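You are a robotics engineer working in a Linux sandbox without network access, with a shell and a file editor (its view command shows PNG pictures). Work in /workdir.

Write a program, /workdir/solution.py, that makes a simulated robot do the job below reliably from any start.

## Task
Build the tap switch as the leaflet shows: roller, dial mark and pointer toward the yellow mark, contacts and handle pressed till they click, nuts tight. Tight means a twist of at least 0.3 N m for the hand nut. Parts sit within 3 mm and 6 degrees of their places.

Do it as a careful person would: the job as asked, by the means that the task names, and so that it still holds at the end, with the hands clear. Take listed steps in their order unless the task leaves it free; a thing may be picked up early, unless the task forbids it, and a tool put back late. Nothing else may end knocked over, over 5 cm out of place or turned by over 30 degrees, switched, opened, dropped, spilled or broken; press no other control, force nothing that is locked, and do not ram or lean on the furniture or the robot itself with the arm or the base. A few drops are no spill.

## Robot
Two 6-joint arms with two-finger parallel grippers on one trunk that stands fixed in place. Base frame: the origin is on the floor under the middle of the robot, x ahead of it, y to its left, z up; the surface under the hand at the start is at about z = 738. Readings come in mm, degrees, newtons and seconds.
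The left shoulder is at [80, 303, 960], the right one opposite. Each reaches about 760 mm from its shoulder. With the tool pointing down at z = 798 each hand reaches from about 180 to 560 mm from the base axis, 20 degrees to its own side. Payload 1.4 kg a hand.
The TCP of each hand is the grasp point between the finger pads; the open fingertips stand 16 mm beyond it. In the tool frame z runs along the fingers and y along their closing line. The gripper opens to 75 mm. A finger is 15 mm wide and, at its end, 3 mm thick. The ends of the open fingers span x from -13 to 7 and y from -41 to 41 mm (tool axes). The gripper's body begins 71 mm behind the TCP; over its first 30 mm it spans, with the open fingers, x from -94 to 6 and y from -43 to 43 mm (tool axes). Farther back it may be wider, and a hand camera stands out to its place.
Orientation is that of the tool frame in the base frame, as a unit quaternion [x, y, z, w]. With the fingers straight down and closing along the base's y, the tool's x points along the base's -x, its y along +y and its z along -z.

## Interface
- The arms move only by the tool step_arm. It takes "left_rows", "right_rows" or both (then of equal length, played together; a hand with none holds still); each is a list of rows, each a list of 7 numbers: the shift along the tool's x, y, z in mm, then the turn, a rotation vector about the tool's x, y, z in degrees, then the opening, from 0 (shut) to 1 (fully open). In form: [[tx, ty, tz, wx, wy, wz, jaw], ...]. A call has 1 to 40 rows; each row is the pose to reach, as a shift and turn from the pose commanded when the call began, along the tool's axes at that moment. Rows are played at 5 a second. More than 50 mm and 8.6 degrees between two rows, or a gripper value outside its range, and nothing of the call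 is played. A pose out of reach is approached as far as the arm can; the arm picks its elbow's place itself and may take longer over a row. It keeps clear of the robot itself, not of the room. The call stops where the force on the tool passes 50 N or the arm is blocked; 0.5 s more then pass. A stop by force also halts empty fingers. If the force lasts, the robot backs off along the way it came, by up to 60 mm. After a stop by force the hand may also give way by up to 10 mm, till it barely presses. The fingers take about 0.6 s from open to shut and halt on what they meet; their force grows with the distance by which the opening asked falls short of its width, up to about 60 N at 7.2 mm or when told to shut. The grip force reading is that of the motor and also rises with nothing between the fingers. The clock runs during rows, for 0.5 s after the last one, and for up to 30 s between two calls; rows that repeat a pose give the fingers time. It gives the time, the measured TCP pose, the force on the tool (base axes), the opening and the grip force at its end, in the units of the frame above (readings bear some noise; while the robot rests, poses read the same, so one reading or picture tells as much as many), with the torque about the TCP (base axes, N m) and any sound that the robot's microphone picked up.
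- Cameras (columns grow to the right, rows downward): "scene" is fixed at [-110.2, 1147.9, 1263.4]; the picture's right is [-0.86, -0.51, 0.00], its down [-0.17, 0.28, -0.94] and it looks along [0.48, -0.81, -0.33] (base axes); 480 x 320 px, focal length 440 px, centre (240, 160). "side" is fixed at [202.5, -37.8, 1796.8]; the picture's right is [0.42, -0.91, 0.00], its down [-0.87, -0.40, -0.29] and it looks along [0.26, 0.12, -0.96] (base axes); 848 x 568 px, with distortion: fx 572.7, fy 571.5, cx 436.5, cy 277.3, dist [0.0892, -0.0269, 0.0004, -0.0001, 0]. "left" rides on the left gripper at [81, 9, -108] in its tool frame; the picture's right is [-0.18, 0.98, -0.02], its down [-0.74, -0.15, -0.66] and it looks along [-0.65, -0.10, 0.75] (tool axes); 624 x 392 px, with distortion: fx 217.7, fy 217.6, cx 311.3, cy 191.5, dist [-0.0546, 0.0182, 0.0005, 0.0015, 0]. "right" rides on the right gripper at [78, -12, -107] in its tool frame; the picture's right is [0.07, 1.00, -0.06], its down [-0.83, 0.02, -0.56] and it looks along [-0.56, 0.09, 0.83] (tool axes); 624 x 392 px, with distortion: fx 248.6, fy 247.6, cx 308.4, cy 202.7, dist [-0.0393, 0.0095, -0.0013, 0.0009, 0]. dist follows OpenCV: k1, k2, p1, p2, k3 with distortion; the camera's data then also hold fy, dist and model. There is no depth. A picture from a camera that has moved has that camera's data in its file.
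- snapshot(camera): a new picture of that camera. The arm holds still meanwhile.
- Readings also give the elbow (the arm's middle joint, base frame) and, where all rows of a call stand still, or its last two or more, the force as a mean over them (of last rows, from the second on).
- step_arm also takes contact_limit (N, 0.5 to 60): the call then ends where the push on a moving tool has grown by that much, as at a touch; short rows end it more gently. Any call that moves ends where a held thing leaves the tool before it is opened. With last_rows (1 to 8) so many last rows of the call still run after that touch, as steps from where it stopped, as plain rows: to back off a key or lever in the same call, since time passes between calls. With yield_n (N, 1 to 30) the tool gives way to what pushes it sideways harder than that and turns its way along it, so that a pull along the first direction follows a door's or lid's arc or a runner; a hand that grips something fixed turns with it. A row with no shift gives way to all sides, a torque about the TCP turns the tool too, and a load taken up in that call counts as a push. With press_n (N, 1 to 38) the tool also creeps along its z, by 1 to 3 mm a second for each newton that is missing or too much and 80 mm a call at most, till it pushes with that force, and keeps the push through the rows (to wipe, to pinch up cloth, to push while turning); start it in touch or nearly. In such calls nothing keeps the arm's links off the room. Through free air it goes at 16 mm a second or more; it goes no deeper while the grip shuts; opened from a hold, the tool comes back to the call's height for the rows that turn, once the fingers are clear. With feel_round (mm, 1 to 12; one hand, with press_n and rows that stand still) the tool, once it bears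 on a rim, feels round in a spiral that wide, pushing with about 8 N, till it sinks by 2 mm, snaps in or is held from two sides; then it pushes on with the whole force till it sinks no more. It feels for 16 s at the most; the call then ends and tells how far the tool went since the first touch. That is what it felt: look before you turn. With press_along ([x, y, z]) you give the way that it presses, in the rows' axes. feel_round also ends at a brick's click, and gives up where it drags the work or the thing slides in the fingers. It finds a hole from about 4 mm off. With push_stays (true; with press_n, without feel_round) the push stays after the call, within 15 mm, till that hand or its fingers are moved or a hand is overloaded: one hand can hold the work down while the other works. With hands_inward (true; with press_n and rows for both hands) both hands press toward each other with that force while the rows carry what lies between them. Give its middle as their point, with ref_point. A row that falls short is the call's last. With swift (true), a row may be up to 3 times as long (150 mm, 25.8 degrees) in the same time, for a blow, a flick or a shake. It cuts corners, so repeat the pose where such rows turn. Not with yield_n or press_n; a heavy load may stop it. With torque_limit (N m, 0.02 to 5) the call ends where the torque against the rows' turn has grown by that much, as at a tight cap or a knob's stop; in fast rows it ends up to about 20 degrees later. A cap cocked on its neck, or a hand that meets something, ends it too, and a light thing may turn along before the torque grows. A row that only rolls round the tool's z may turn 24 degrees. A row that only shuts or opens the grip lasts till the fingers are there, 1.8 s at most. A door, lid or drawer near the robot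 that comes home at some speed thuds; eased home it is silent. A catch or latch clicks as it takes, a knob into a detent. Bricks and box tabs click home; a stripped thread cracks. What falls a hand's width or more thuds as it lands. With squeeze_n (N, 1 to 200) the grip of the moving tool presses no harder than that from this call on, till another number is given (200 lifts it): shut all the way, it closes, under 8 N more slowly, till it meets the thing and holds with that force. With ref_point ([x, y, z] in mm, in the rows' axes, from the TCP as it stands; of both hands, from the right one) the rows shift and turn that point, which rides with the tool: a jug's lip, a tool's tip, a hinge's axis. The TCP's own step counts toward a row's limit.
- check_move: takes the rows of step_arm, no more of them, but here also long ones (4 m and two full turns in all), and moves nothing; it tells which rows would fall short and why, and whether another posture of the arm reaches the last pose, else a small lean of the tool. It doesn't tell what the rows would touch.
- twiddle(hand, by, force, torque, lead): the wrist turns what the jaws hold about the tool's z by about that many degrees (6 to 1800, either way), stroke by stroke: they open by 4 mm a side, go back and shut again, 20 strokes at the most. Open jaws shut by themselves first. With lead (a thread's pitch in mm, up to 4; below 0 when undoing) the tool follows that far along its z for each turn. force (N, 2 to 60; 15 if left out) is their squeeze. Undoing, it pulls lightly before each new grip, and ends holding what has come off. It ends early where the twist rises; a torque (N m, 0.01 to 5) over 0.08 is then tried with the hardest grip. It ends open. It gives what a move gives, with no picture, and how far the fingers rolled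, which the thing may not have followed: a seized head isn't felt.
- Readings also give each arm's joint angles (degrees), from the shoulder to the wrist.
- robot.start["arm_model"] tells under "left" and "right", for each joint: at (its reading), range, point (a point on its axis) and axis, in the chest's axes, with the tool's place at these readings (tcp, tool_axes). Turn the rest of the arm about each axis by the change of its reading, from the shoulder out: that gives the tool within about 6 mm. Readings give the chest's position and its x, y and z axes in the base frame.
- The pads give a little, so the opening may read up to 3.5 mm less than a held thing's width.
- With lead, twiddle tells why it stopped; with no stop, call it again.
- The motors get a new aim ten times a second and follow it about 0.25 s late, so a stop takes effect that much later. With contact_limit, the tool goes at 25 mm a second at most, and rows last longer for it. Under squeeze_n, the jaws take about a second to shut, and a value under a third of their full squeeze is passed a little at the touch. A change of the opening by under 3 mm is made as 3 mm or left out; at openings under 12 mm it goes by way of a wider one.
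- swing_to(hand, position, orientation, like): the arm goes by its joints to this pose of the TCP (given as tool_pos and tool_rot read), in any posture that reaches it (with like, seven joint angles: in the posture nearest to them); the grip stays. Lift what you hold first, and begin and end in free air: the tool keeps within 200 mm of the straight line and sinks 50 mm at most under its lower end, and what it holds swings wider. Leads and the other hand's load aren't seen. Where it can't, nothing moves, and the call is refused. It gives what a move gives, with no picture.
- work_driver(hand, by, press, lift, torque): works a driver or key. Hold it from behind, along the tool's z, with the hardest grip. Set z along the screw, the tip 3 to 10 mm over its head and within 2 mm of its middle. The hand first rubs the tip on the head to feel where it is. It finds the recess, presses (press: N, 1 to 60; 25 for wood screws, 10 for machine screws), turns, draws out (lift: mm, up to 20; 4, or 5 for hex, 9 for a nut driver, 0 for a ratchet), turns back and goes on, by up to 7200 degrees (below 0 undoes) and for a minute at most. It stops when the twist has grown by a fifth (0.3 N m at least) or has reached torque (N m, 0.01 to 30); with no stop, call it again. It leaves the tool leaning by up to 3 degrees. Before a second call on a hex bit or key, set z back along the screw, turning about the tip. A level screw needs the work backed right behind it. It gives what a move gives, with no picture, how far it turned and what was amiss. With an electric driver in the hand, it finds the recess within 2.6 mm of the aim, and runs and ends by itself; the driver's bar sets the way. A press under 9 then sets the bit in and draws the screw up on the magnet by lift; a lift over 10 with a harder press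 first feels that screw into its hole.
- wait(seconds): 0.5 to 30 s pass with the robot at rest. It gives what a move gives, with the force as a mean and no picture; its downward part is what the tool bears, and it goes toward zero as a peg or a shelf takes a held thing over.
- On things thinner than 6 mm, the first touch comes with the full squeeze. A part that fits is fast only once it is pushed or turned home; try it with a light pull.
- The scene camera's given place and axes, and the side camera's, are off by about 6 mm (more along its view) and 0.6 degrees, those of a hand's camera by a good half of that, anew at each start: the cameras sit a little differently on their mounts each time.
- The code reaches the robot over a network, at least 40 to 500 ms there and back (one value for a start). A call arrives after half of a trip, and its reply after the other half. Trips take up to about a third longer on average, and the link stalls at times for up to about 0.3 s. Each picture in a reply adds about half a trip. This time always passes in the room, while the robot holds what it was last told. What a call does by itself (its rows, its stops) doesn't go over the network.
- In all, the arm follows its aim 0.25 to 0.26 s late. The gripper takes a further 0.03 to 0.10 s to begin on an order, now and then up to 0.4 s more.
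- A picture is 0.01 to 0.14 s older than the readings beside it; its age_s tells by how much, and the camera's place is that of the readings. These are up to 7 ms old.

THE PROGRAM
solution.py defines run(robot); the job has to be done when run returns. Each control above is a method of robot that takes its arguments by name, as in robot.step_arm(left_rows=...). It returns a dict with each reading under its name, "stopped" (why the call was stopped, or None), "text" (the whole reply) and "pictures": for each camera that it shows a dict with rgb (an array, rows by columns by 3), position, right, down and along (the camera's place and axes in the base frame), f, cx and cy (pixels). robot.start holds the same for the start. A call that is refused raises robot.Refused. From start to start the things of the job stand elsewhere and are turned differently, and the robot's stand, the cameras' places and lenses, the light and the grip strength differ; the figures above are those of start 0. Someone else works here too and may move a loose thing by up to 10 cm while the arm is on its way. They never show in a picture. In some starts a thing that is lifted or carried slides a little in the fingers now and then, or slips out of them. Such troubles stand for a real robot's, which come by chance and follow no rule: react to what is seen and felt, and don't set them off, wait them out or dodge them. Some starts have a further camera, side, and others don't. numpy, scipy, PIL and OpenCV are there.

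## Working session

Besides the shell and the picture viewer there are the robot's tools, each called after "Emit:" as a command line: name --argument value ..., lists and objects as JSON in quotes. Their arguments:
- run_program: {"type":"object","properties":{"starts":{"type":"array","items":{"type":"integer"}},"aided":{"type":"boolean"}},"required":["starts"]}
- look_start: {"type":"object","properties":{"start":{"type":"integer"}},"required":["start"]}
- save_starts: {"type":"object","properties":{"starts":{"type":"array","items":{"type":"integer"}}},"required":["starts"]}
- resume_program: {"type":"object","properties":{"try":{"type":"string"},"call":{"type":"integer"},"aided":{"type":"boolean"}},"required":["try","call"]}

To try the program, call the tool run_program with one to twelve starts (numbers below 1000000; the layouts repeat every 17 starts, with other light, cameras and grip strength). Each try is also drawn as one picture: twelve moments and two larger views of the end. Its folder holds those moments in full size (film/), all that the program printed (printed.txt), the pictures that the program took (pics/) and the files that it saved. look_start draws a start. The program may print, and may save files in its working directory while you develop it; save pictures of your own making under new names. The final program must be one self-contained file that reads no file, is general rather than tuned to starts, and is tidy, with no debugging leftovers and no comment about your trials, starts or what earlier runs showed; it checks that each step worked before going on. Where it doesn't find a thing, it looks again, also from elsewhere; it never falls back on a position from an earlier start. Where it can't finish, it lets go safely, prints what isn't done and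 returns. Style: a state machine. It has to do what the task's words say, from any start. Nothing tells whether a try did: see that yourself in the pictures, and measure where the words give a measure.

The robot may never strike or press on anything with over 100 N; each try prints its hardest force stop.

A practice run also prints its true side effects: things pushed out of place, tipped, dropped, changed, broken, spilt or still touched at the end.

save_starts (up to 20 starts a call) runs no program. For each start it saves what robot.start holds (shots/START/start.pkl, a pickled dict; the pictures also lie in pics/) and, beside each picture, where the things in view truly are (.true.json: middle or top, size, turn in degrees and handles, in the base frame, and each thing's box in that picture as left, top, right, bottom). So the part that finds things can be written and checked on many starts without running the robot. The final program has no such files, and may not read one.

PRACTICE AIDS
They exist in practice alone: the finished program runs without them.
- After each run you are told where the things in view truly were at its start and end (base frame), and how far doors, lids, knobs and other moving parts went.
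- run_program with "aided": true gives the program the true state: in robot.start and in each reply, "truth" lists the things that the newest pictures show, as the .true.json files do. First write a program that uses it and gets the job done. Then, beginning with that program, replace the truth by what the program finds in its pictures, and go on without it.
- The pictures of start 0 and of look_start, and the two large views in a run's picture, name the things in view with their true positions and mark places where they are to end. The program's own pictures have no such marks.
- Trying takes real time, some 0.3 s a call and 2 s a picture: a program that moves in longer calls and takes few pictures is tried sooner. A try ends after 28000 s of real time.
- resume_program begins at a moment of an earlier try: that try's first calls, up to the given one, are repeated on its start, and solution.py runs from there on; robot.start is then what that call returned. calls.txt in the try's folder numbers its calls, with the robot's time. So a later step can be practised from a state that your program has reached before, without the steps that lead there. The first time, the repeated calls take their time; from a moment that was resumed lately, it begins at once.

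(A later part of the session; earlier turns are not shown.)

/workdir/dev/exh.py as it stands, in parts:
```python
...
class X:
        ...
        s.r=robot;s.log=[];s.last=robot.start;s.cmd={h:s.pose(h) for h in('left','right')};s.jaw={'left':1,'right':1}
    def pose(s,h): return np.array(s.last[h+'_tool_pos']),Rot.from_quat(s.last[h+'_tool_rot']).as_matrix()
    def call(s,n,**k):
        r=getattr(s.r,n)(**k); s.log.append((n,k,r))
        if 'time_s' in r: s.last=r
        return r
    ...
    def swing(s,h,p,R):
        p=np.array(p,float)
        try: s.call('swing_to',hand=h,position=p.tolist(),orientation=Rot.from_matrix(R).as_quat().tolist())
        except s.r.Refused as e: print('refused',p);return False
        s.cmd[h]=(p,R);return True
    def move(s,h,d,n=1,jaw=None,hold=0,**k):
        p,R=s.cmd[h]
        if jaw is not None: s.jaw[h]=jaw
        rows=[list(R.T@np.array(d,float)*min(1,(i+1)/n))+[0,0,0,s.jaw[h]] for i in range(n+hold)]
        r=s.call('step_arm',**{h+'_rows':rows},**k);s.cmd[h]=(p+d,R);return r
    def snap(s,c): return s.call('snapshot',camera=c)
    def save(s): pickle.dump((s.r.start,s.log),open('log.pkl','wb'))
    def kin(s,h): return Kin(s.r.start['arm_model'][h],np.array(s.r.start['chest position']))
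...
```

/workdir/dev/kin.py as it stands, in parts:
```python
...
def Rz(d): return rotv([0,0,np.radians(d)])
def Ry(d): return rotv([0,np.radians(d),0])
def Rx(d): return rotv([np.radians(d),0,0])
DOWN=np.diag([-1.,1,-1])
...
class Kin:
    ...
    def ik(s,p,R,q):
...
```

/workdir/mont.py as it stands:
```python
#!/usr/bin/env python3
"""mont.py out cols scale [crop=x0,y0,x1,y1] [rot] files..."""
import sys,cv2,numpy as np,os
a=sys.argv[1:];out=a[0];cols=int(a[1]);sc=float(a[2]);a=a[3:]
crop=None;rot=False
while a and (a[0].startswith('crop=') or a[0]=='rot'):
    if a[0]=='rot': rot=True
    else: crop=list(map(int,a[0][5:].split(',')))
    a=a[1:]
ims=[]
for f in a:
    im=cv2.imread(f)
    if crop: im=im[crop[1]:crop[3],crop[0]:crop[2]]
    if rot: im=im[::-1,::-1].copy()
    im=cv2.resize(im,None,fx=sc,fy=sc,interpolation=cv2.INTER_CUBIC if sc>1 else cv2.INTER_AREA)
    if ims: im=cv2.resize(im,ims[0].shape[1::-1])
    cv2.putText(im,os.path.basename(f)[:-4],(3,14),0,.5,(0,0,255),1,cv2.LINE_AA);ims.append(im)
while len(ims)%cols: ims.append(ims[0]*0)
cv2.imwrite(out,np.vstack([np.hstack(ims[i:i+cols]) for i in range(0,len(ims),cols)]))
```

View /workdir/tmp/a.png

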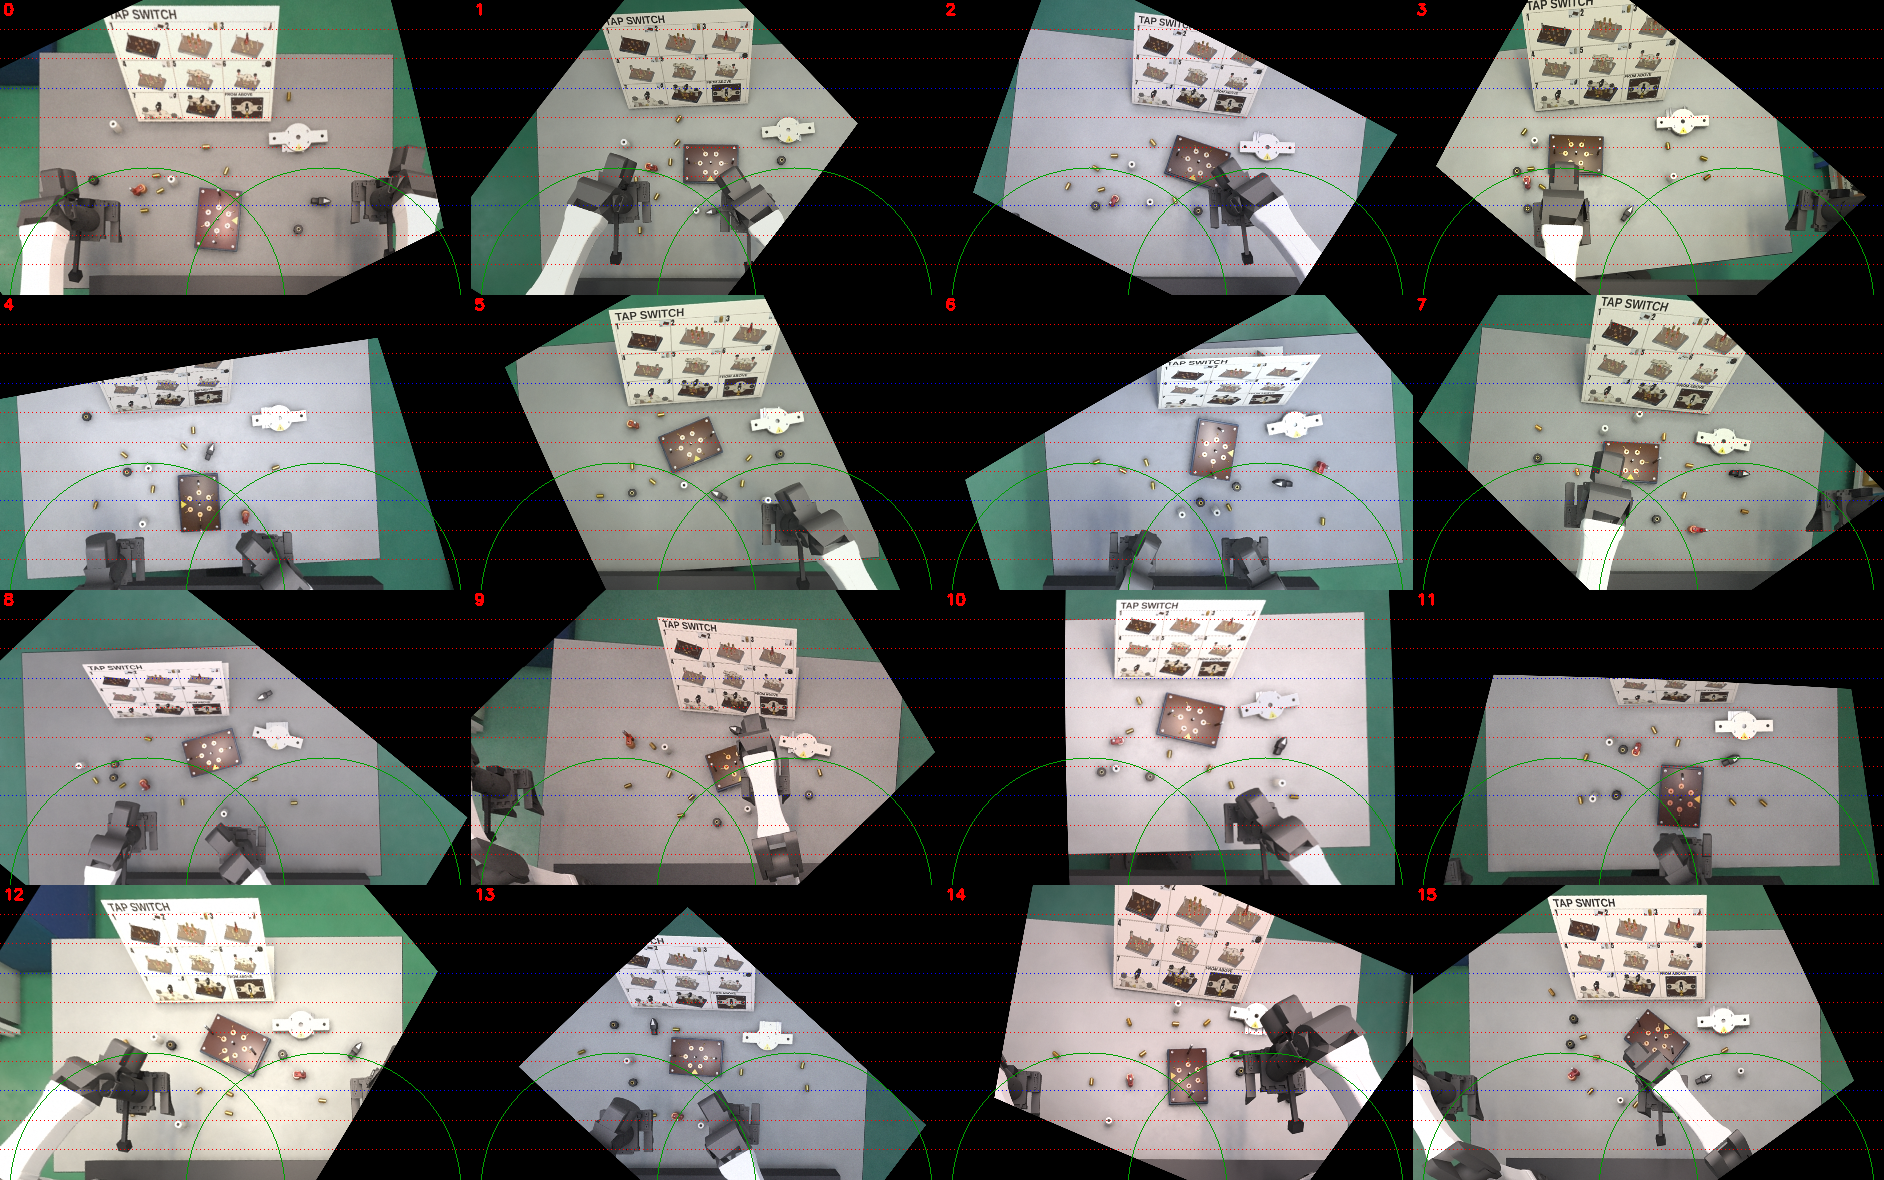

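```bash
cd /workdir
mkdir -p src; cat > src/a_geometry.py <<'E'
import itertools
from dataclasses import dataclass

import cv2
import numpy as np
from scipy.spatial import ConvexHull
from scipy.spatial.transform import Rotation

HANDS = ("left", "right")


# ---------------------------------------------------------------- poses (4 x 4, mm, degrees)

def rot(axis, degrees):
    """Turn about the x, y or z axis; an array of angles gives a stack of poses."""
    a = np.radians(degrees)
    i, j = {"x": (1, 2), "y": (2, 0), "z": (0, 1)}[axis]
    T = np.zeros(np.shape(a) + (4, 4)) + np.eye(4)
    T[..., i, i] = T[..., j, j] = np.cos(a)
    T[..., j, i], T[..., i, j] = np.sin(a), -np.sin(a)
    return T


def shift(x=0.0, y=0.0, z=0.0):
    xyz = np.stack(np.broadcast_arrays(x, y, z), -1)
    T = np.zeros(xyz.shape[:-1] + (4, 4)) + np.eye(4)
    T[..., :3, 3] = xyz
    return T


def pose(position, R):
    T = np.eye(4)
    T[:3, :3], T[:3, 3] = R, position
    return T


def inverse(T):
    return np.linalg.inv(T)


def apply(T, points):
    """Points (n x 3) through one pose or a stack of poses."""
    return np.asarray(points, float) @ np.swapaxes(T[..., :3, :3], -1, -2) + T[..., None, :3, 3]


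def point(T, p):
    return T[..., :3, :3] @ np.asarray(p, float) + T[..., :3, 3]


def nudged(T, d):
    """T shifted by d[:3] and turned about its own origin by the rotation vector d[3:]."""
    return pose(T[:3, 3] + d[:3], cv2.Rodrigues(np.radians(d[3:6]))[0] @ T[:3, :3])


def difference(A, B):
    """The d for which nudged(B, d) is A; also for stacks."""
    R = A[..., :3, :3] @ np.swapaxes(B[..., :3, :3], -1, -2)
    return np.concatenate([A[..., :3, 3] - B[..., :3, 3], Rotation.from_matrix(R).as_rotvec(degrees=True)], -1)


def heading(v):
    v = np.asarray(v)
    return np.degrees(np.arctan2(v[..., 1], v[..., 0]))


def wrap(degrees, period=360.0):
    return (degrees + period / 2) % period - period / 2


def length(v):
    return np.linalg.norm(v, axis=-1)


def unit(v):
    return v / np.maximum(length(v), 1e-9)[..., None]

E
cat > src/b_shapes.py <<'E'

# ---------------------------------------------------------------- shapes

# How the inside of a contour differs from its outside, as weights on red, green and blue.
LIGHT, DARK, WARM, GOLD, ANY = range(5)
TONES = np.array([[1, 0, 0], [0, -1, 0], [1, 0, -1], [0.5, 0.5, -1], [0.33, 0.34, 0.33]], np.float32)


def circle(r, z, x=0.0, y=0.0, n=40):
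    a = np.arange(n) * 2 * np.pi / n
    return np.column_stack([x + r * np.cos(a), y + r * np.sin(a), np.full(n, z)])


def flat(corners, z):
    return np.column_stack([corners, np.full(len(corners), z)]).astype(float)


def rectangle(x0, x1, y0, y1):
    return [(x0, y0), (x1, y0), (x1, y1), (x0, y1)]


class Solid:
    """A convex piece. Its outline is looked for in pictures if it has a tone."""

    def __init__(self, corners, tone=None, rough=None):
        self.corners, self.tone = np.asarray(corners, float), tone
        self.planes = np.unique(ConvexHull(self.corners if rough is None else rough).equations.round(5), axis=0)
        self.middle = (self.corners.min(0) + self.corners.max(0)) / 2
        self.radius = length(self.corners - self.middle).max()

    def distance(self, points):
        return (points @ self.planes[:, :3].T + self.planes[:, 3]).max(-1)

    def hides(self, points, eye, margin):
        """Whether the lines from the points to the eye pass through the piece, grown by the margin."""
        at = points @ self.planes[:, :3].T + self.planes[:, 3] - margin
        rate = (eye - points) @ self.planes[:, :3].T + 1e-9
        enter = np.where(rate < 0, -at / rate, 0).max(1)
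        leave = np.where(rate > 0, -at / rate, 1).min(1)
        return np.maximum(enter, 0) < np.minimum(leave, 1)

    def silhouette(self, eye):
        """The corners that outline the piece, counter-clockwise as the eye sees them."""
        w = unit(eye - self.middle)
        u = unit(np.cross([0.36, 0.8, 0.48], w))
        rays = (self.corners - eye) @ np.array([u, np.cross(w, u), -w]).T
        seen = (1000 * rays[:, :2] / np.maximum(rays[:, 2:], 1)).astype(np.float32)
        return self.corners[cv2.convexHull(seen, returnPoints=False)[:, 0]]


def turned(profile, tone=None, x=0.0, y=0.0):
    """A round piece from (radius, height) pairs."""
    fine, rough = (np.vstack([circle(r, z, x, y, n) for r, z in profile]) for n in (40, 14))
    return Solid(fine, tone, rough)


def prism(corners, z0, z1, tone=None):
    return Solid(np.vstack([flat(corners, z0), flat(corners, z1)]), tone)


def along_loop(loop, step):
    """Evenly spaced points of a closed line, and its direction at each."""
    sides = np.roll(loop, -1, 0) - loop
    ends = np.cumsum(length(sides))
    count = max(6, int(ends[-1] / step))
    way = (np.arange(count) + 0.5) * ends[-1] / count
    i = np.searchsorted(ends, way)
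    tangents = unit(sides[i])
    return loop[i] + sides[i] - tangents * (ends[i] - way)[:, None], tangents


class Shape:
    """Convex pieces, and marks on their level faces as (loop, tone, side): side 1 faces up, -1 down."""

    def __init__(self, solids, marks=()):
        self.solids, self.marks = list(solids), list(marks)
        self.corners = np.vstack([s.corners for s in self.solids])
        self.middle = (self.corners.min(0) + self.corners.max(0)) / 2
        self.radius = length(self.corners - self.middle).max()

    def hides(self, points, eye, margin):
        return np.any([s.hides(points, eye, margin) for s in self.solids], 0)

    def contours(self, eye, step):
        """Points, directions and tones of the contours that the eye can see."""
        loops = [(s.silhouette(eye), s.tone, i) for i, s in enumerate(self.solids) if s.tone is not None]
        loops += [(loop[::side], tone, -1) for loop, tone, side in self.marks
                  if side * unit(eye - loop[0])[2] > 0.2]
        samples = [along_loop(loop, step) for loop, _, _ in loops]
        points, tangents = (np.vstack(column) for column in zip(*samples))
        counts = [len(p) for p, _ in samples]
        tones, owner = (np.repeat([loop[k] for loop in loops], counts) for k in (1, 2))
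        lifted = points + 0.6 * unit(eye - points)
        seen = np.ones(len(points), bool)
        for i, solid in enumerate(self.solids):
            near = length(np.cross(unit(points - eye), solid.middle - eye)) < solid.radius
            near = np.flatnonzero(near & seen & (owner != i))
            alike = (tones[near] == solid.tone) & (owner[near] >= 0)
            start = np.where(alike[:, None], 2 * points[near] - eye, lifted[near])
            seen[near] = ~solid.hides(start, eye, 0.0)
        return points[seen], tangents[seen], tones[seen]

E
cat > src/d_view.py <<'E'

# ---------------------------------------------------------------- pictures

class View:
    """A picture, with its colours scaled so that the table is white, and the pose of its camera."""

    def __init__(self, picture):
        self.rgb = picture["rgb"].astype(np.float32)
        self.size = np.array(self.rgb.shape[1::-1])
        self.focal = np.array([picture["f"], picture.get("fy", picture["f"])])
        self.centre = np.array([picture["cx"], picture["cy"]]) - 0.5
        self.dist = np.array(picture.get("dist", np.zeros(5)), float)
        axes = np.array([picture["right"], picture["down"], picture["along"]]).T
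        self.pose = pose(picture["position"], Rotation.from_matrix(axes).as_matrix())
        self.free = np.ones(self.rgb.shape[:2], np.uint8)
        self.slopes = None

    def project(self, points):
        """Pixels of points in the camera's frame."""
        depth = np.maximum(points[..., 2], 0.4 * length(points[..., :2]) + 1e-6)
        x, y = points[..., 0] / depth, points[..., 1] / depth
        k1, k2, p1, p2, k3 = self.dist
        r = x * x + y * y
        gain = 1 + r * (k1 + r * (k2 + r * k3))
        bent = [x * gain + 2 * p1 * x * y + p2 * (r + 2 * x * x), y * gain + p1 * (r + 2 * y * y) + 2 * p2 * x * y]
        return np.stack(bent, -1) * self.focal + self.centre

    def pixels(self, points):
        return self.project(apply(inverse(self.pose), points))

    def on_level(self, pixels, z):
        """Where the rays of the pixels meet the level z."""
        ideal = (np.asarray(pixels, float).reshape(-1, 1, 2) - self.centre) / self.focal
        rays = flat(cv2.undistortPoints(ideal, np.eye(3), self.dist)[:, 0], 1) @ self.pose[:3, :3].T
        return self.pose[:3, 3] + rays * ((z - self.pose[2, 3]) / np.minimum(rays[:, 2], -1e-3))[:, None]

    def shows(self, pixels):
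        inside = np.all((pixels > 2) & (pixels < self.size - 3), -1)
        u, v = np.moveaxis(np.clip(np.round(pixels), 0, self.size - 1).astype(int), -1, 0)
        return inside & (self.free[v, u] > 0)

    def stencil(self, shape, T, grow):
        """The pixels that a shape covers; T leads from its frame to the camera's."""
        mask = np.zeros_like(self.free)
        eye = inverse(T)[:3, 3]
        for solid in shape.solids:
            if point(T, solid.middle)[2] > 0:
                outline = self.project(apply(T, along_loop(solid.silhouette(eye), 2.0)[0]))
                cv2.fillPoly(mask, [np.round(outline).astype(np.int32)], 1)
        return cv2.dilate(mask, cv2.getStructuringElement(cv2.MORPH_ELLIPSE, (2 * grow + 1,) * 2))

    def balance(self, table):
        grid = np.mgrid[4:self.size[0]:8, 4:self.size[1]:8].reshape(2, -1).T
        grid = grid[self.shows(grid)]
        x, y, _ = self.on_level(grid, table).T
        on_table = (x > 200) & (x < 680) & (abs(y) < 470)
        grid = grid[on_table] if on_table.sum() > 50 else grid
        colours = self.rgb[grid[:, 1], grid[:, 0]]
        order = np.argsort(colours.min(1))
        self.rgb /= np.maximum(np.median(colours[order[len(order) // 2:len(order) * 9 // 10]], 0), 20)

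    def sample(self, pixels):
        grid = pixels.astype(np.float32).reshape(len(pixels), -1, 2)
        colours = cv2.remap(self.rgb, grid, None, cv2.INTER_LINEAR, borderMode=cv2.BORDER_REPLICATE)
        return colours.reshape(pixels.shape[:-1] + (3,))


class Outline:
    """The contours of a shape as they should appear in a view. T leads from the shape to the camera."""

    def __init__(self, view, shape, T, screens=(), spacing=2.5):
        self.view = view
        eye = inverse(T)[:3, 3]
        points, tangents, tones = shape.contours(eye, spacing * length(eye - shape.middle) / view.focal[0])
        seen = view.shows(view.project(apply(T, points)))
        for screen, S in screens:
            back = inverse(S)
            seen[seen] = ~screen.hides(apply(back @ T, points[seen]), back[:3, 3], 1.2)
        self.share = seen.mean()
        self.points, self.tangents, self.tones = points[seen], tangents[seen], tones[seen]
        self.place(T)

    def place(self, T):
        self.pixels = self.view.project(apply(T, self.points))
        way = unit(self.view.project(apply(T, self.points + 0.1 * self.tangents)) - self.pixels)
        self.normals = np.column_stack([-way[:, 1], way[:, 0]])

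    def edges(self, reach):
        """For each point, how far outward its edge lies in the picture and how clear it is (0 to 1)."""
        steps = np.arange(-reach - 1.5, reach + 1.6, 0.5)
        line = self.pixels[:, None] + steps[:, None] * self.normals[:, None]
        aside = 0.8 * self.normals[:, None, ::-1] * [1, -1]
        colours = (self.view.sample(line + aside) + self.view.sample(line - aside)) / 2
        values = np.einsum("nsc,nc->ns", colours, TONES[self.tones])
        drop = (values[:, :-4] + values[:, 1:-3] - values[:, 3:-1] - values[:, 4:]) / 1.5
        drop = np.where((self.tones == ANY)[:, None], abs(drop), drop)
        before, at, after = drop[:, :-2], drop[:, 1:-1], drop[:, 2:]
        steps = steps[3:-3]
        peaks = np.where((at >= before) & (at > after), np.maximum(at, 0), 0)
        best = np.argmax(np.sqrt(peaks) * np.exp(-0.5 * (steps / reach) ** 2), 1)
        before, at, after, peak = (a[np.arange(len(best)), best] for a in (before, at, after, peaks))
        fine = np.clip(0.25 * (before - after) / np.minimum(before - 2 * at + after, -1e-6), -0.25, 0.25)
        return steps[best] + fine, peak ** 2 / (peak ** 2 + 0.05 ** 2)

    def best_slide(self, reach):
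        """The slide across the picture with which the contours meet the most edges, and that share."""
        view = self.view
        if view.slopes is None:
            tones = cv2.GaussianBlur(view.rgb, (0, 0), 1.2) @ TONES.T
            slopes = np.stack([np.gradient(tones, axis=1), np.gradient(tones, axis=0)], -1)
            view.slopes = slopes / (length(slopes)[..., None] + np.float32(0.02))
        pick = slice(None, None, 1 + len(self.pixels) // 300)
        steps = np.arange(-reach, reach + 1, 1 if reach < 8 else 2)
        slides = np.stack(np.meshgrid(steps, steps), -1).reshape(-1, 2)
        spots = np.clip(np.round(self.pixels[pick]).astype(int) + slides[:, None], 0, view.size - 1)
        slopes = view.slopes[spots[..., 1], spots[..., 0], self.tones[pick]]
        across = -np.einsum("snk,nk->sn", slopes, self.normals[pick])
        across = np.where(self.tones[pick] == ANY, abs(across), np.maximum(across, 0))
        scores = (across ** 3 / ((slopes ** 2).sum(-1) + 1e-6) * view.free[spots[..., 1], spots[..., 0]]).mean(1)
        best = np.argmax(scores * (1 - 0.05 * (length(slides) / max(reach, 1)) ** 2))
        return slides[best], scores[best]


@dataclass
class Fit:
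    values: np.ndarray
    score: float
    share: float = 0.0
    information: np.ndarray = None


def fit(shape, sights, spread, slide=0, reaches=(4, 2.5, 1.5), start=None):
    """Finds the values at which the shape's contours lie on the pictures' edges.

    A sight is (view, pose of the shape in its camera as a function of the values, screens in front of it).
    The values are expected within `spread` of zero. The score is the share of the contours found in the last view.
    """
    count = len(spread)
    values = np.zeros(count) if start is None else np.array(start, float)
    swell = np.zeros(len(TONES))
    prior = np.diag(1 / np.r_[spread, np.full(len(TONES), 0.25)] ** 2)

    def rates(outline, placed):
        moved = [outline.view.project(apply(placed(values + 0.01 * d), outline.points)) for d in np.eye(count)]
        return (np.stack(moved, -1) - outline.pixels[..., None]) / 0.01

    if slide:
        view, placed, screens = sights[-1]
        outline = Outline(view, shape, placed(values), screens)
        if len(outline.points) < 8:
            return Fit(values, 0.0)
        A = rates(outline, placed).reshape(-1, count)
        b = np.tile(outline.best_slide(slide)[0], len(outline.points))
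        values += np.linalg.solve(A.T @ A + prior[:count, :count] * len(b) / 8, A.T @ b)
    for reach in reaches:
        outlines = [Outline(view, shape, placed(values), screens) for view, placed, screens in sights]
        if len(outlines[-1].points) < 8:
            return Fit(values, 0.0)
        for _ in range(3):
            H, g = np.zeros_like(prior), -prior @ np.r_[values, swell]
            for outline, (_, placed, _) in zip(outlines, sights):
                if len(outline.points) < 8:
                    continue
                outline.place(placed(values))
                offsets, clear = outline.edges(reach)
                offsets -= swell[outline.tones]
                A = np.column_stack([np.einsum("nk,nkv->nv", outline.normals, rates(outline, placed)),
                                     np.eye(len(TONES))[outline.tones]])
                weights = clear / (1 + (offsets / (0.55 * reach)) ** 2) ** 2 / (0.5 * reach) ** 2
                H += A.T @ (A * weights[:, None])
                g += A.T @ (weights * offsets)
            step = np.linalg.solve(H + prior, g)
            values, swell = values + step[:count], swell + step[count:]
    H[count:, count:] += prior[count:, count:]
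    information = H[:count, :count] - H[:count, count:] @ np.linalg.solve(H[count:, count:], H[count:, :count])
    return Fit(values, float(np.mean(clear * (abs(offsets) < 1.0))), outlines[-1].share, information)

E
cat > dev/exp4.py <<'E'
def run(robot):
    x=X(robot);rng=np.random.default_rng(1)
    b=[t for t in robot.start['truth'] if 'base' in t['name']][0];c=np.array(b['centre']);c[2]=b['foot_top_z'][0]+25
    park={'left':[280,450,980],'right':[280,-450,980]}
    for h in park: x.swing(h,park[h],DOWN);x.snap(h)
    for h in park:
        k=x.kin(h);n=0
        for j in (.66,.33,0): x.move(h,[0,0,0],jaw=j);x.snap(h)
        for it in range(4000):
            p=np.array([rng.uniform(250,600),rng.uniform(-350,350),rng.uniform(900,1000)]);t=rng.uniform(-40,40)
            R=Rz(rng.uniform(-180,180))@Ry(-t)@Rx(rng.uniform(-20,20))@DOWN
            cam=p+R@[80,0,-108];d=c-cam;d=R.T@d
            if np.linalg.norm(d)>330 or d@[-.3,0,.954]/np.linalg.norm(d)<.93: continue
            q,e=k.ik(p,R,x.q(h))
            if e>.1 or q[2]<30: continue
            if x.swing(h,p,R):
                x.call('wait',seconds=.5);x.snap(h);n+=1
            if n>=36: break
        x.swing(h,park[h],DOWN)
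    x.save()
E
cat dev/kin.py dev/exh.py dev/exp4.py > solution.py
```

```text
(no output)
```

Emit:
run_program --starts '[0,4,11,14]' --aided true

```text
start 0: the program ran to its end; ended at 198 s after 234 calls; force stops 0; side effects: none; picture: runs/007_start0/film.png
truly, at the start (base frame, mm): tap switch base middle [348.0, 56.0, 788.0], turned -5.0 degrees; rotor middle [444.0, 317.0, 774.0], turned 35.0 degrees; spacer middle [474.0, 206.0, 762.0], turned 33.0 degrees; spacer middle [651.0, 394.0, 762.0], turned -96.0 degrees; dial plate middle [620.0, -209.0, 757.0], turned -87.0 degrees; fixed contact middle [512.0, 30.0, 746.0], turned -24.0 degrees; fixed contact middle [593.0, 98.0, 746.0], turned 93.0 degrees; fixed contact middle [496.0, 265.0, 746.0], turned 99.0 degrees; fixed contact middle [761.0, -179.0, 746.0], turned 177.0 degrees; fixed contact middle [378.0, 303.0, 746.0], turned -84.0 degrees; fixed contact middle [445.0, 252.0, 746.0], turned 118.0 degrees; hand nut middle [316.0, -211.0, 748.0], turned -130.0 degrees; hand nut middle [478.0, 472.0, 748.0], turned 45.0 degrees; pointer handle middle [410.0, -286.0, 751.0], turned -3.0 degrees
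truly, at the end (base frame, mm): tap switch base middle [348.0, 56.0, 788.0], turned -5.0 degrees; rotor middle [444.0, 317.0, 774.0], turned 35.0 degrees; spacer middle [474.0, 206.0, 762.0], turned 33.0 degrees; spacer middle [651.0, 394.0, 762.0], turned -96.0 degrees; dial plate middle [620.0, -209.0, 757.0], turned -87.0 degrees; fixed contact middle [512.0, 30.0, 746.0], turned -24.0 degrees; fixed contact middle [593.0, 98.0, 746.0], turned 93.0 degrees; fixed contact middle [496.0, 265.0, 746.0], turned 99.0 degrees; fixed contact middle [761.0, -179.0, 746.0], turned 177.0 degrees; fixed contact middle [378.0, 303.0, 746.0], turned -84.0 degrees; fixed contact middle [445.0, 252.0, 746.0], turned 118.0 degrees; hand nut middle [316.0, -211.0, 748.0], turned -130.0 degrees; hand nut middle [478.0, 472.0, 748.0], turned 45.0 degrees; pointer handle middle [410.0, -286.0, 751.0], turned -3.0 degrees

start 4: the program ran to its end; ended at 208 s after 234 calls; force stops 0; side effects: none; picture: runs/007_start4/film.png
truly, at the start (base frame, mm): tap switch base middle [394.0, 123.0, 788.0], turned -177.0 degrees; rotor middle [347.0, -30.0, 775.0], turned 84.0 degrees; spacer middle [331.0, 308.0, 764.0], turned 76.0 degrees; spacer middle [512.0, 289.0, 764.0], turned -120.0 degrees; dial plate middle [675.0, -143.0, 760.0], turned -84.0 degrees; fixed contact middle [439.0, 278.0, 749.0], turned 173.0 degrees; fixed contact middle [581.0, 174.0, 749.0], turned -136.0 degrees; fixed contact middle [635.0, 142.0, 749.0], turned 3.0 degrees; fixed contact middle [386.0, 470.0, 749.0], turned 163.0 degrees; fixed contact middle [510.0, -135.0, 749.0], turned 110.0 degrees; fixed contact middle [553.0, 373.0, 749.0], turned 52.0 degrees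; hand nut middle [497.0, 363.0, 751.0], turned 36.0 degrees; hand nut middle [682.0, 497.0, 751.0], turned 148.0 degrees; pointer handle middle [565.0, 86.0, 754.0], turned 68.0 degrees
truly, at the end (base frame, mm): tap switch base middle [394.0, 123.0, 788.0], turned -177.0 degrees; rotor middle [347.0, -30.0, 775.0], turned 84.0 degrees; spacer middle [331.0, 308.0, 764.0], turned 76.0 degrees; spacer middle [512.0, 289.0, 764.0], turned -120.0 degrees; dial plate middle [675.0, -143.0, 760.0], turned -84.0 degrees; fixed contact middle [439.0, 278.0, 749.0], turned 173.0 degrees; fixed contact middle [581.0, 174.0, 749.0], turned -136.0 degrees; fixed contact middle [635.0, 142.0, 749.0], turned 3.0 degrees; fixed contact middle [386.0, 470.0, 749.0], turned 163.0 degrees; fixed contact middle [510.0, -135.0, 749.0], turned 110.0 degrees; fixed contact middle [553.0, 373.0, 749.0], turned 52.0 degrees; hand nut middle [497.0, 363.0, 751.0], turned 36.0 degrees; hand nut middle [682.0, 497.0, 751.0], turned 148.0 degrees; pointer handle middle [565.0, 86.0, 754.0], turned 68.0 degrees

start 11: the program ran to its end; ended at 285 s after 234 calls; force stops 0; side effects: none; picture: runs/007_start11/film.png
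truly, at the start (base frame, mm): tap switch base middle [404.0, -116.0, 781.0], turned -4.0 degrees; rotor middle [563.0, 29.0, 768.0], turned -110.0 degrees; spacer middle [407.0, 170.0, 756.0], turned 95.0 degrees; spacer middle [590.0, 115.0, 756.0], turned 161.0 degrees; dial plate middle [640.0, -328.0, 750.0], turned -89.0 degrees; fixed contact middle [384.0, -291.0, 740.0], turned 42.0 degrees; fixed contact middle [535.0, 202.0, 740.0], turned -23.0 degrees; fixed contact middle [390.0, 221.0, 740.0], turned -168.0 degrees; fixed contact middle [584.0, -107.0, 740.0], turned -17.0 degrees; fixed contact middle [380.0, -395.0, 740.0], turned 48.0 degrees; fixed contact middle [625.0, -28.0, 740.0], turned -151.0 degrees; hand nut middle [408.0, 99.0, 742.0], turned -44.0 degrees; hand nut middle [561.0, 76.0, 742.0], turned -157.0 degrees; pointer handle middle [526.0, -286.0, 745.0], turned 25.0 degrees
truly, at the end (base frame, mm): tap switch base middle [404.0, -116.0, 781.0], turned -4.0 degrees; rotor middle [563.0, 29.0, 768.0], turned -110.0 degrees; spacer middle [407.0, 170.0, 756.0], turned 95.0 degrees; spacer middle [590.0, 115.0, 756.0], turned 161.0 degrees; dial plate middle [640.0, -328.0, 750.0], turned -89.0 degrees; fixed contact middle [384.0, -291.0, 740.0], turned 42.0 degrees; fixed contact middle [535.0, 202.0, 740.0], turned -23.0 degrees; fixed contact middle [390.0, 221.0, 740.0], turned -168.0 degrees; fixed contact middle [584.0, -107.0, 740.0], turned -17.0 degrees; fixed contact middle [380.0, -395.0, 740.0], turned 48.0 degrees; fixed contact middle [625.0, -28.0, 740.0], turned -151.0 degrees; hand nut middle [408.0, 99.0, 742.0], turned -44.0 degrees; hand nut middle [561.0, 76.0, 742.0], turned -157.0 degrees; pointer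 handle middle [526.0, -286.0, 745.0], turned 25.0 degrees

start 14: the program ran to its end; ended at 277 s after 234 calls; force stops 0; side effects: none; picture: runs/007_start14/film.png
truly, at the start (base frame, mm): tap switch base middle [447.0, -28.0, 781.0], turned -178.0 degrees; rotor middle [433.0, 164.0, 769.0], turned 95.0 degrees; spacer middle [293.0, 233.0, 757.0], turned 177.0 degrees; spacer middle [675.0, 9.0, 757.0], turned -86.0 degrees; dial plate middle [647.0, -255.0, 754.0], turned -100.0 degrees; fixed contact middle [630.0, -93.0, 743.0], turned 133.0 degrees; fixed contact middle [430.0, 294.0, 743.0], turned -6.0 degrees; fixed contact middle [524.0, 123.0, 743.0], turned 126.0 degrees; fixed contact middle [630.0, 168.0, 743.0], turned -158.0 degrees; fixed contact middle [626.0, 12.0, 743.0], turned 86.0 degrees; fixed contact middle [521.0, 415.0, 743.0], turned 49.0 degrees; hand nut middle [465.0, -206.0, 745.0], turned 30.0 degrees; hand nut middle [375.0, -375.0, 745.0], turned -25.0 degrees; pointer handle middle [521.0, -202.0, 748.0], turned 178.0 degrees
truly, at the end (base frame, mm): tap switch base middle [447.0, -28.0, 781.0], turned -178.0 degrees; rotor middle [433.0, 164.0, 769.0], turned 95.0 degrees; spacer middle [293.0, 233.0, 757.0], turned 177.0 degrees; spacer middle [675.0, 9.0, 757.0], turned -86.0 degrees; dial plate middle [647.0, -255.0, 754.0], turned -100.0 degrees; fixed contact middle [630.0, -93.0, 743.0], turned 133.0 degrees; fixed contact middle [430.0, 294.0, 743.0], turned -6.0 degrees; fixed contact middle [524.0, 123.0, 743.0], turned 126.0 degrees; fixed contact middle [630.0, 168.0, 743.0], turned -158.0 degrees; fixed contact middle [626.0, 12.0, 743.0], turned 86.0 degrees; fixed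 contact middle [521.0, 415.0, 743.0], turned 49.0 degrees; hand nut middle [465.0, -206.0, 745.0], turned 30.0 degrees; hand nut middle [375.0, -375.0, 745.0], turned -25.0 degrees; pointer handle middle [521.0, -202.0, 748.0], turned 178.0 degrees
```

```bash
cd /workdir; ls -la --time-style=full-iso runs/*/log.pkl runs/*/solution.py
```

```text
-rw-r--r-- 1 agent agent 20412376 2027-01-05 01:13:21.392792852 +0000 runs/004_start0/log.pkl
-rw-r--r-- 1 agent agent     3678 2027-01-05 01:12:42.608411765 +0000 runs/004_start0/solution.py
-rw-r--r-- 1 agent agent 52729776 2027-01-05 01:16:57.328800744 +0000 runs/005_start0/log.pkl
-rw-r--r-- 1 agent agent     4116 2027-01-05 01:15:43.390406099 +0000 runs/005_start0/solution.py
-rw-r--r-- 1 agent agent 29598878 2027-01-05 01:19:37.012806581 +0000 runs/006_start0/log.pkl
-rw-r--r-- 1 agent agent     4718 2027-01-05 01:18:28.549158565 +0000 runs/006_start0/solution.py
-rw-r--r-- 1 agent agent 62898004 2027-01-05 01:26:20.520821328 +0000 runs/007_start0/log.pkl
-rw-r--r-- 1 agent agent     5046 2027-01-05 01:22:51.922868337 +0000 runs/007_start0/solution.py
-rw-r--r-- 1 agent agent 62901603 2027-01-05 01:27:13.216823254 +0000 runs/007_start11/log.pkl
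-rw-r--r-- 1 agent agent     5046 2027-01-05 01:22:57.659351675 +0000 runs/007_start11/solution.py
-rw-r--r-- 1 agent agent 62910022 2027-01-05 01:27:05.520822973 +0000 runs/007_start14/log.pkl
-rw-r--r-- 1 agent agent     5046 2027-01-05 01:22:57.526864973 +0000 runs/007_start14/solution.py
-rw-r--r-- 1 agent agent 62898836 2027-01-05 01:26:34.284821832 +0000 runs/007_start4/log.pkl
-rw-r--r-- 1 agent agent     5046 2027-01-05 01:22:57.817838665 +0000 runs/007_start4/solution.py
```

```bash
cd /workdir; df -h . | tail -1; cat > dev/off.py <<'E'
import pickle,glob,sys,time,os,json
for f in sorted(glob.glob('/workdir/src/*.py')): exec(compile(open(f).read(),f,'exec'))
np.set_printoptions(precision=2,suppress=True,linewidth=200)
def shots(run):
    S,log=pickle.load(open(f'/workdir/runs/{run}/log.pkl','rb'));last=S;out=[]
    for n,k,r in log:
        if 'time_s' in r: last=r
        if n=='snapshot': out.append((k['camera'],r['pictures'][k['camera']],last))
    return S,out
def tool(r,h): return pose(r[h+'_tool_pos'],Rotation.from_quat(r[h+'_tool_rot']).as_matrix())
def draw(view,items,box=None,size=(600,450),pad=12):
    """items: list of (shape,T cam)"""
    ol=[Outline(view,s,T,spacing=1.5) for s,T in items]
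    px=np.vstack([o.pixels for o in ol])
    if box is None:
        lo=px.min(0)-pad if len(px) else np.zeros(2);hi=px.max(0)+pad if len(px) else view.size
    else: lo,hi=np.array(box[:2]),np.array(box[2:])
    c=(lo+hi)/2;k=min(np.array(size)/(hi-lo))
    M=np.array([[-k,0,size[0]/2+k*c[0]],[0,-k,size[1]/2+k*c[1]]])
    im=cv2.warpAffine(np.clip(view.rgb*(190 if view.rgb.max()<20 else 1),0,255).astype(np.uint8)[:,:,::-1].copy(),M,size,flags=cv2.INTER_CUBIC)
    for p in px@M[:,:2].T+M[:,2]: cv2.circle(im,tuple(np.round(p*8).astype(int).tolist()),6,(0,255,0),-1,cv2.LINE_AA,3)
    return im
def grid(ims,cols,f='/workdir/tmp/a.png'):
    ims=list(ims)
    while len(ims)%cols: ims.append(ims[0]*0)
    cv2.imwrite(f,np.vstack([np.hstack(ims[i:i+cols]) for i in range(0,len(ims),cols)]))
def label(im,t): cv2.putText(im,t,(3,14),0,.5,(0,0,255),1,cv2.LINE_AA);return im
NOM={'tap switch base':[190,135,92],'dial plate':[180,86,8],'rotor':[26,42.5,67],'pointer handle':[22,60,24],'spacer':[22,22,44]}
def true_scale(tr):
    a=[(t['size'][i],NOM[t['name']][i]) for t in tr if t['name'] in NOM for i in range(3)];a=np.array(a);return a[:,0]@a[:,1]/(a[:,1]@a[:,1])
def refine_geometry(make,G,names,obs,iters=4,spread=[3,3,3,1,1,1],reach=2.0,sig=3.0):
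    """obs: list of [view,T(cam),scale]; joint fit of geometry and per-view pose"""
    from scipy.spatial import cKDTree
    for it in range(iters):
        n=len(names);H=np.eye(n+5)/sig**2;g=np.zeros(n+5);cache={};sc=[]
        for o in obs:
            view,T,s=o
            if s not in cache: cache[s]=[make(G,s)]+[make({**G,k:G[k]+.1},s) for k in names]
            sh=cache[s]
            f=fit(sh[0],[(view,lambda d:T@nudged(np.eye(4),d),())],spread,reaches=(2.5,1.5));T=o[1]=T@nudged(np.eye(4),f.values);sc.append(f.score)
            ol=Outline(view,sh[0],T)
            if len(ol.points)<10: continue
            off,cl=ol.edges(reach);w=cl/(1+(off/(.55*reach))**2)**2
            cols=[];eye=inverse(T)[:3,3]
            for s2 in sh:
                P,Tn,to=s2.contours(eye,.3)
                d,i=cKDTree(np.c_[P,Tn*1.5,to*9]).query(np.c_[ol.points,ol.tangents*1.5,ol.tones*9])
                cols.append(np.where(d<.3,((view.project(apply(T,P[i]))-ol.pixels)*ol.normals).sum(1),np.nan))
            Ag=np.nan_to_num((np.array(cols[1:])-cols[0]).T/.1);Ag=np.c_[Ag,np.eye(5)[ol.tones]]
            Ap=np.array([((view.project(apply(T@nudged(np.eye(4),d*.01),ol.points))-ol.pixels)*ol.normals).sum(1)/.01 for d in np.eye(6)]).T
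            Hp=np.linalg.inv(Ap.T@(Ap*w[:,None])+np.diag(1/np.array(spread)**2.));B=Ag.T@(Ap*w[:,None])
            H+=Ag.T@(Ag*w[:,None])-B@Hp@B.T;g+=Ag.T@(w*off)-B@Hp@(Ap.T@(w*off))
        d=np.linalg.solve(H,g)
        for k,x in zip(names,d): G[k]+=x
        print(it,'score %.3f'%np.mean(sc),'swell',d[n:],'step',abs(d[:n]).max().round(2),flush=True)
    print({k:round(float(v),2) for k,v in G.items()})
E
cat > dev/gbase.py <<'E'
G=dict(hx=91,hy=63.5,th=10,px=95,py=67.5,pz=21,ring=36.5,pad=8.5,pin=2.6,pinh=13,term=57,tr=2,piv=3.5,pivh=19,stud=75,sr=4,sh=68,sx=82,sy=54,scr=5,t0=42,t1=61,tw=12.5)
def make_base(G,s):
    g=type('g',(),{k:v*s for k,v in G.items()})
    so=[prism(rectangle(-g.hx,g.hx,-g.hy,g.hy),-g.th,0,WARM),prism(rectangle(-g.px,g.px,-g.py,g.py),-g.pz,-g.th)]
    so.append(turned([(g.piv,0),(g.piv,g.pivh-s),(g.piv-s,g.pivh)],None))
    for x in(-g.stud,g.stud): so.append(turned([(g.sr,0),(g.sr,g.sh-s),(g.sr-s,g.sh)],ANY,x))
    ma=[(flat([(-g.tw,-g.t1),(g.tw,-g.t1),(0,-g.t0)],.2),LIGHT,1)]
    for x,y,_ in circle(1,0,n=6):
        so.append(turned([(g.pin,0),(g.pin,g.pinh-s),(g.pin-s,g.pinh)],None,x*g.ring,y*g.ring))
        ma+=[(circle(g.pad,.2,x*g.ring,y*g.ring),LIGHT,1)]
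    for x in(-g.sx,g.sx):
        for y in(-g.sy,g.sy): ma.append((circle(g.scr,.3,x,y),LIGHT,1))
    return Shape(so,ma)
E
cat > t.py <<'E'
exec(open('dev/off.py').read());exec(open('dev/gbase.py').read())
ims=[];res={}
for run in ('007_start0','007_start4','007_start11','007_start14'):
    S,sh=shots(run);s=true_scale(S['truth']);b=S['truth'][0];print(s)
    B=shift(*b['centre'][:2],b['foot_top_z'][0]+24*s)@rot('z',b['yaw']);base=make_base(G,s);sc=[];t0=time.time()
    for i,(h,p,r) in enumerate(sh):
        if r[h+'_width']>5: continue
        v=View(p);v.balance(b['foot_top_z'][0]);C=inverse(v.pose)
        f=fit(base,[(v,lambda d:inverse(nudged(v.pose,d))@B,())],[10,10,10,3,3,3],slide=30,reaches=(8,5,3,1.5))
        T=inverse(nudged(v.pose,f.values))@B;sc.append(f.score);res[run,i]=(T,f.score,s)
        if i in(10,30,60): ims.append(label(draw(v,[(base,T)]),'%.2f'%f.score))
    print(np.array(sc),time.time()-t0)
grid(ims,3);pickle.dump(res,open('tmp/baseposes.pkl','wb'))
E
python3 t.py
```

```text
/dev/vda        252G  2.1G   80G   3% /
1.073493868051204
[0.84 0.91 0.95 0.93 0.7  0.88 0.85 0.8  0.88 0.67 0.88 0.93 0.89 0.85 0.82 0.73 0.81 0.92 0.86 0.81 0.64 0.79 0.92 0.82 0.88 0.91 0.91 0.85 0.94 0.66 0.91 0.73 0.77 0.9  0.89 0.86 0.82 0.73 0.82
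 0.71 0.81 0.81 0.82 0.84 0.71 0.79 0.87 0.59 0.67 0.83 0.77 0.88 0.88 0.88 0.75 0.84 0.78 0.8  0.81 0.73 0.64 0.73 0.73 0.66 0.86 0.78 0.93 0.87 0.74 0.84 0.87 0.92 0.9  0.75] 5.181307792663574
0.9998230468009984
[0.7  0.84 0.75 0.9  0.75 0.85 0.88 0.9  0.65 0.77 0.84 0.84 0.76 0.83 0.7  0.79 0.72 0.88 0.86 0.85 0.82 0.75 0.74 0.82 0.82 0.72 0.91 0.89 0.82 0.84 0.88 0.82 0.77 0.73 0.86 0.9  0.89 0.66 0.84
 0.68 0.76 0.82 0.71 0.77 0.86 0.75 0.92 0.89 0.71 0.84 0.89 0.85 0.78 0.81 0.81 0.79 0.77 0.85 0.74 0.7  0.7  0.57 0.75 0.89 0.85 0.76 0.75 0.72 0.86 0.89 0.68 0.85 0.44 0.77] 5.080793380737305
1.0666947016048614
[0.55 0.74 0.74 0.87 0.7  0.7  0.85 0.83 0.88 0.87 0.82 0.69 0.86 0.82 0.69 0.84 0.86 0.67 0.86 0.48 0.8  0.77 0.77 0.73 0.83 0.79 0.88 0.84 0.83 0.78 0.87 0.77 0.77 0.83 0.77 0.85 0.81 0.78 0.8
 0.72 0.81 0.86 0.83 0.88 0.86 0.91 0.83 0.88 0.89 0.91 0.93 0.78 0.73 0.91 0.85 0.82 0.91 0.87 0.9  0.91 0.9  0.91 0.66 0.91 0.87 0.81 0.78 0.88 0.78 0.92 0.88 0.77 0.82 0.89] 4.977479457855225
0.9755450678979833
[0.61 0.73 0.65 0.75 0.7  0.71 0.79 0.76 0.7  0.8  0.85 0.76 0.69 0.67 0.61 0.84 0.62 0.86 0.79 0.79 0.67 0.77 0.67 0.67 0.66 0.66 0.79 0.84 0.66 0.71 0.72 0.84 0.64 0.54 0.82 0.74 0.78 0.69 0.84
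 0.73 0.78 0.79 0.7  0.87 0.78 0.43 0.75 0.87 0.76 0.71 0.85 0.86 0.88 0.75 0.85 0.68 0.87 0.74 0.87 0.73 0.69 0.86 0.87 0.74 0.88 0.75 0.9  0.88 0.84 0.84 0.82 0.87 0.85 0.85] 5.28015661239624
```

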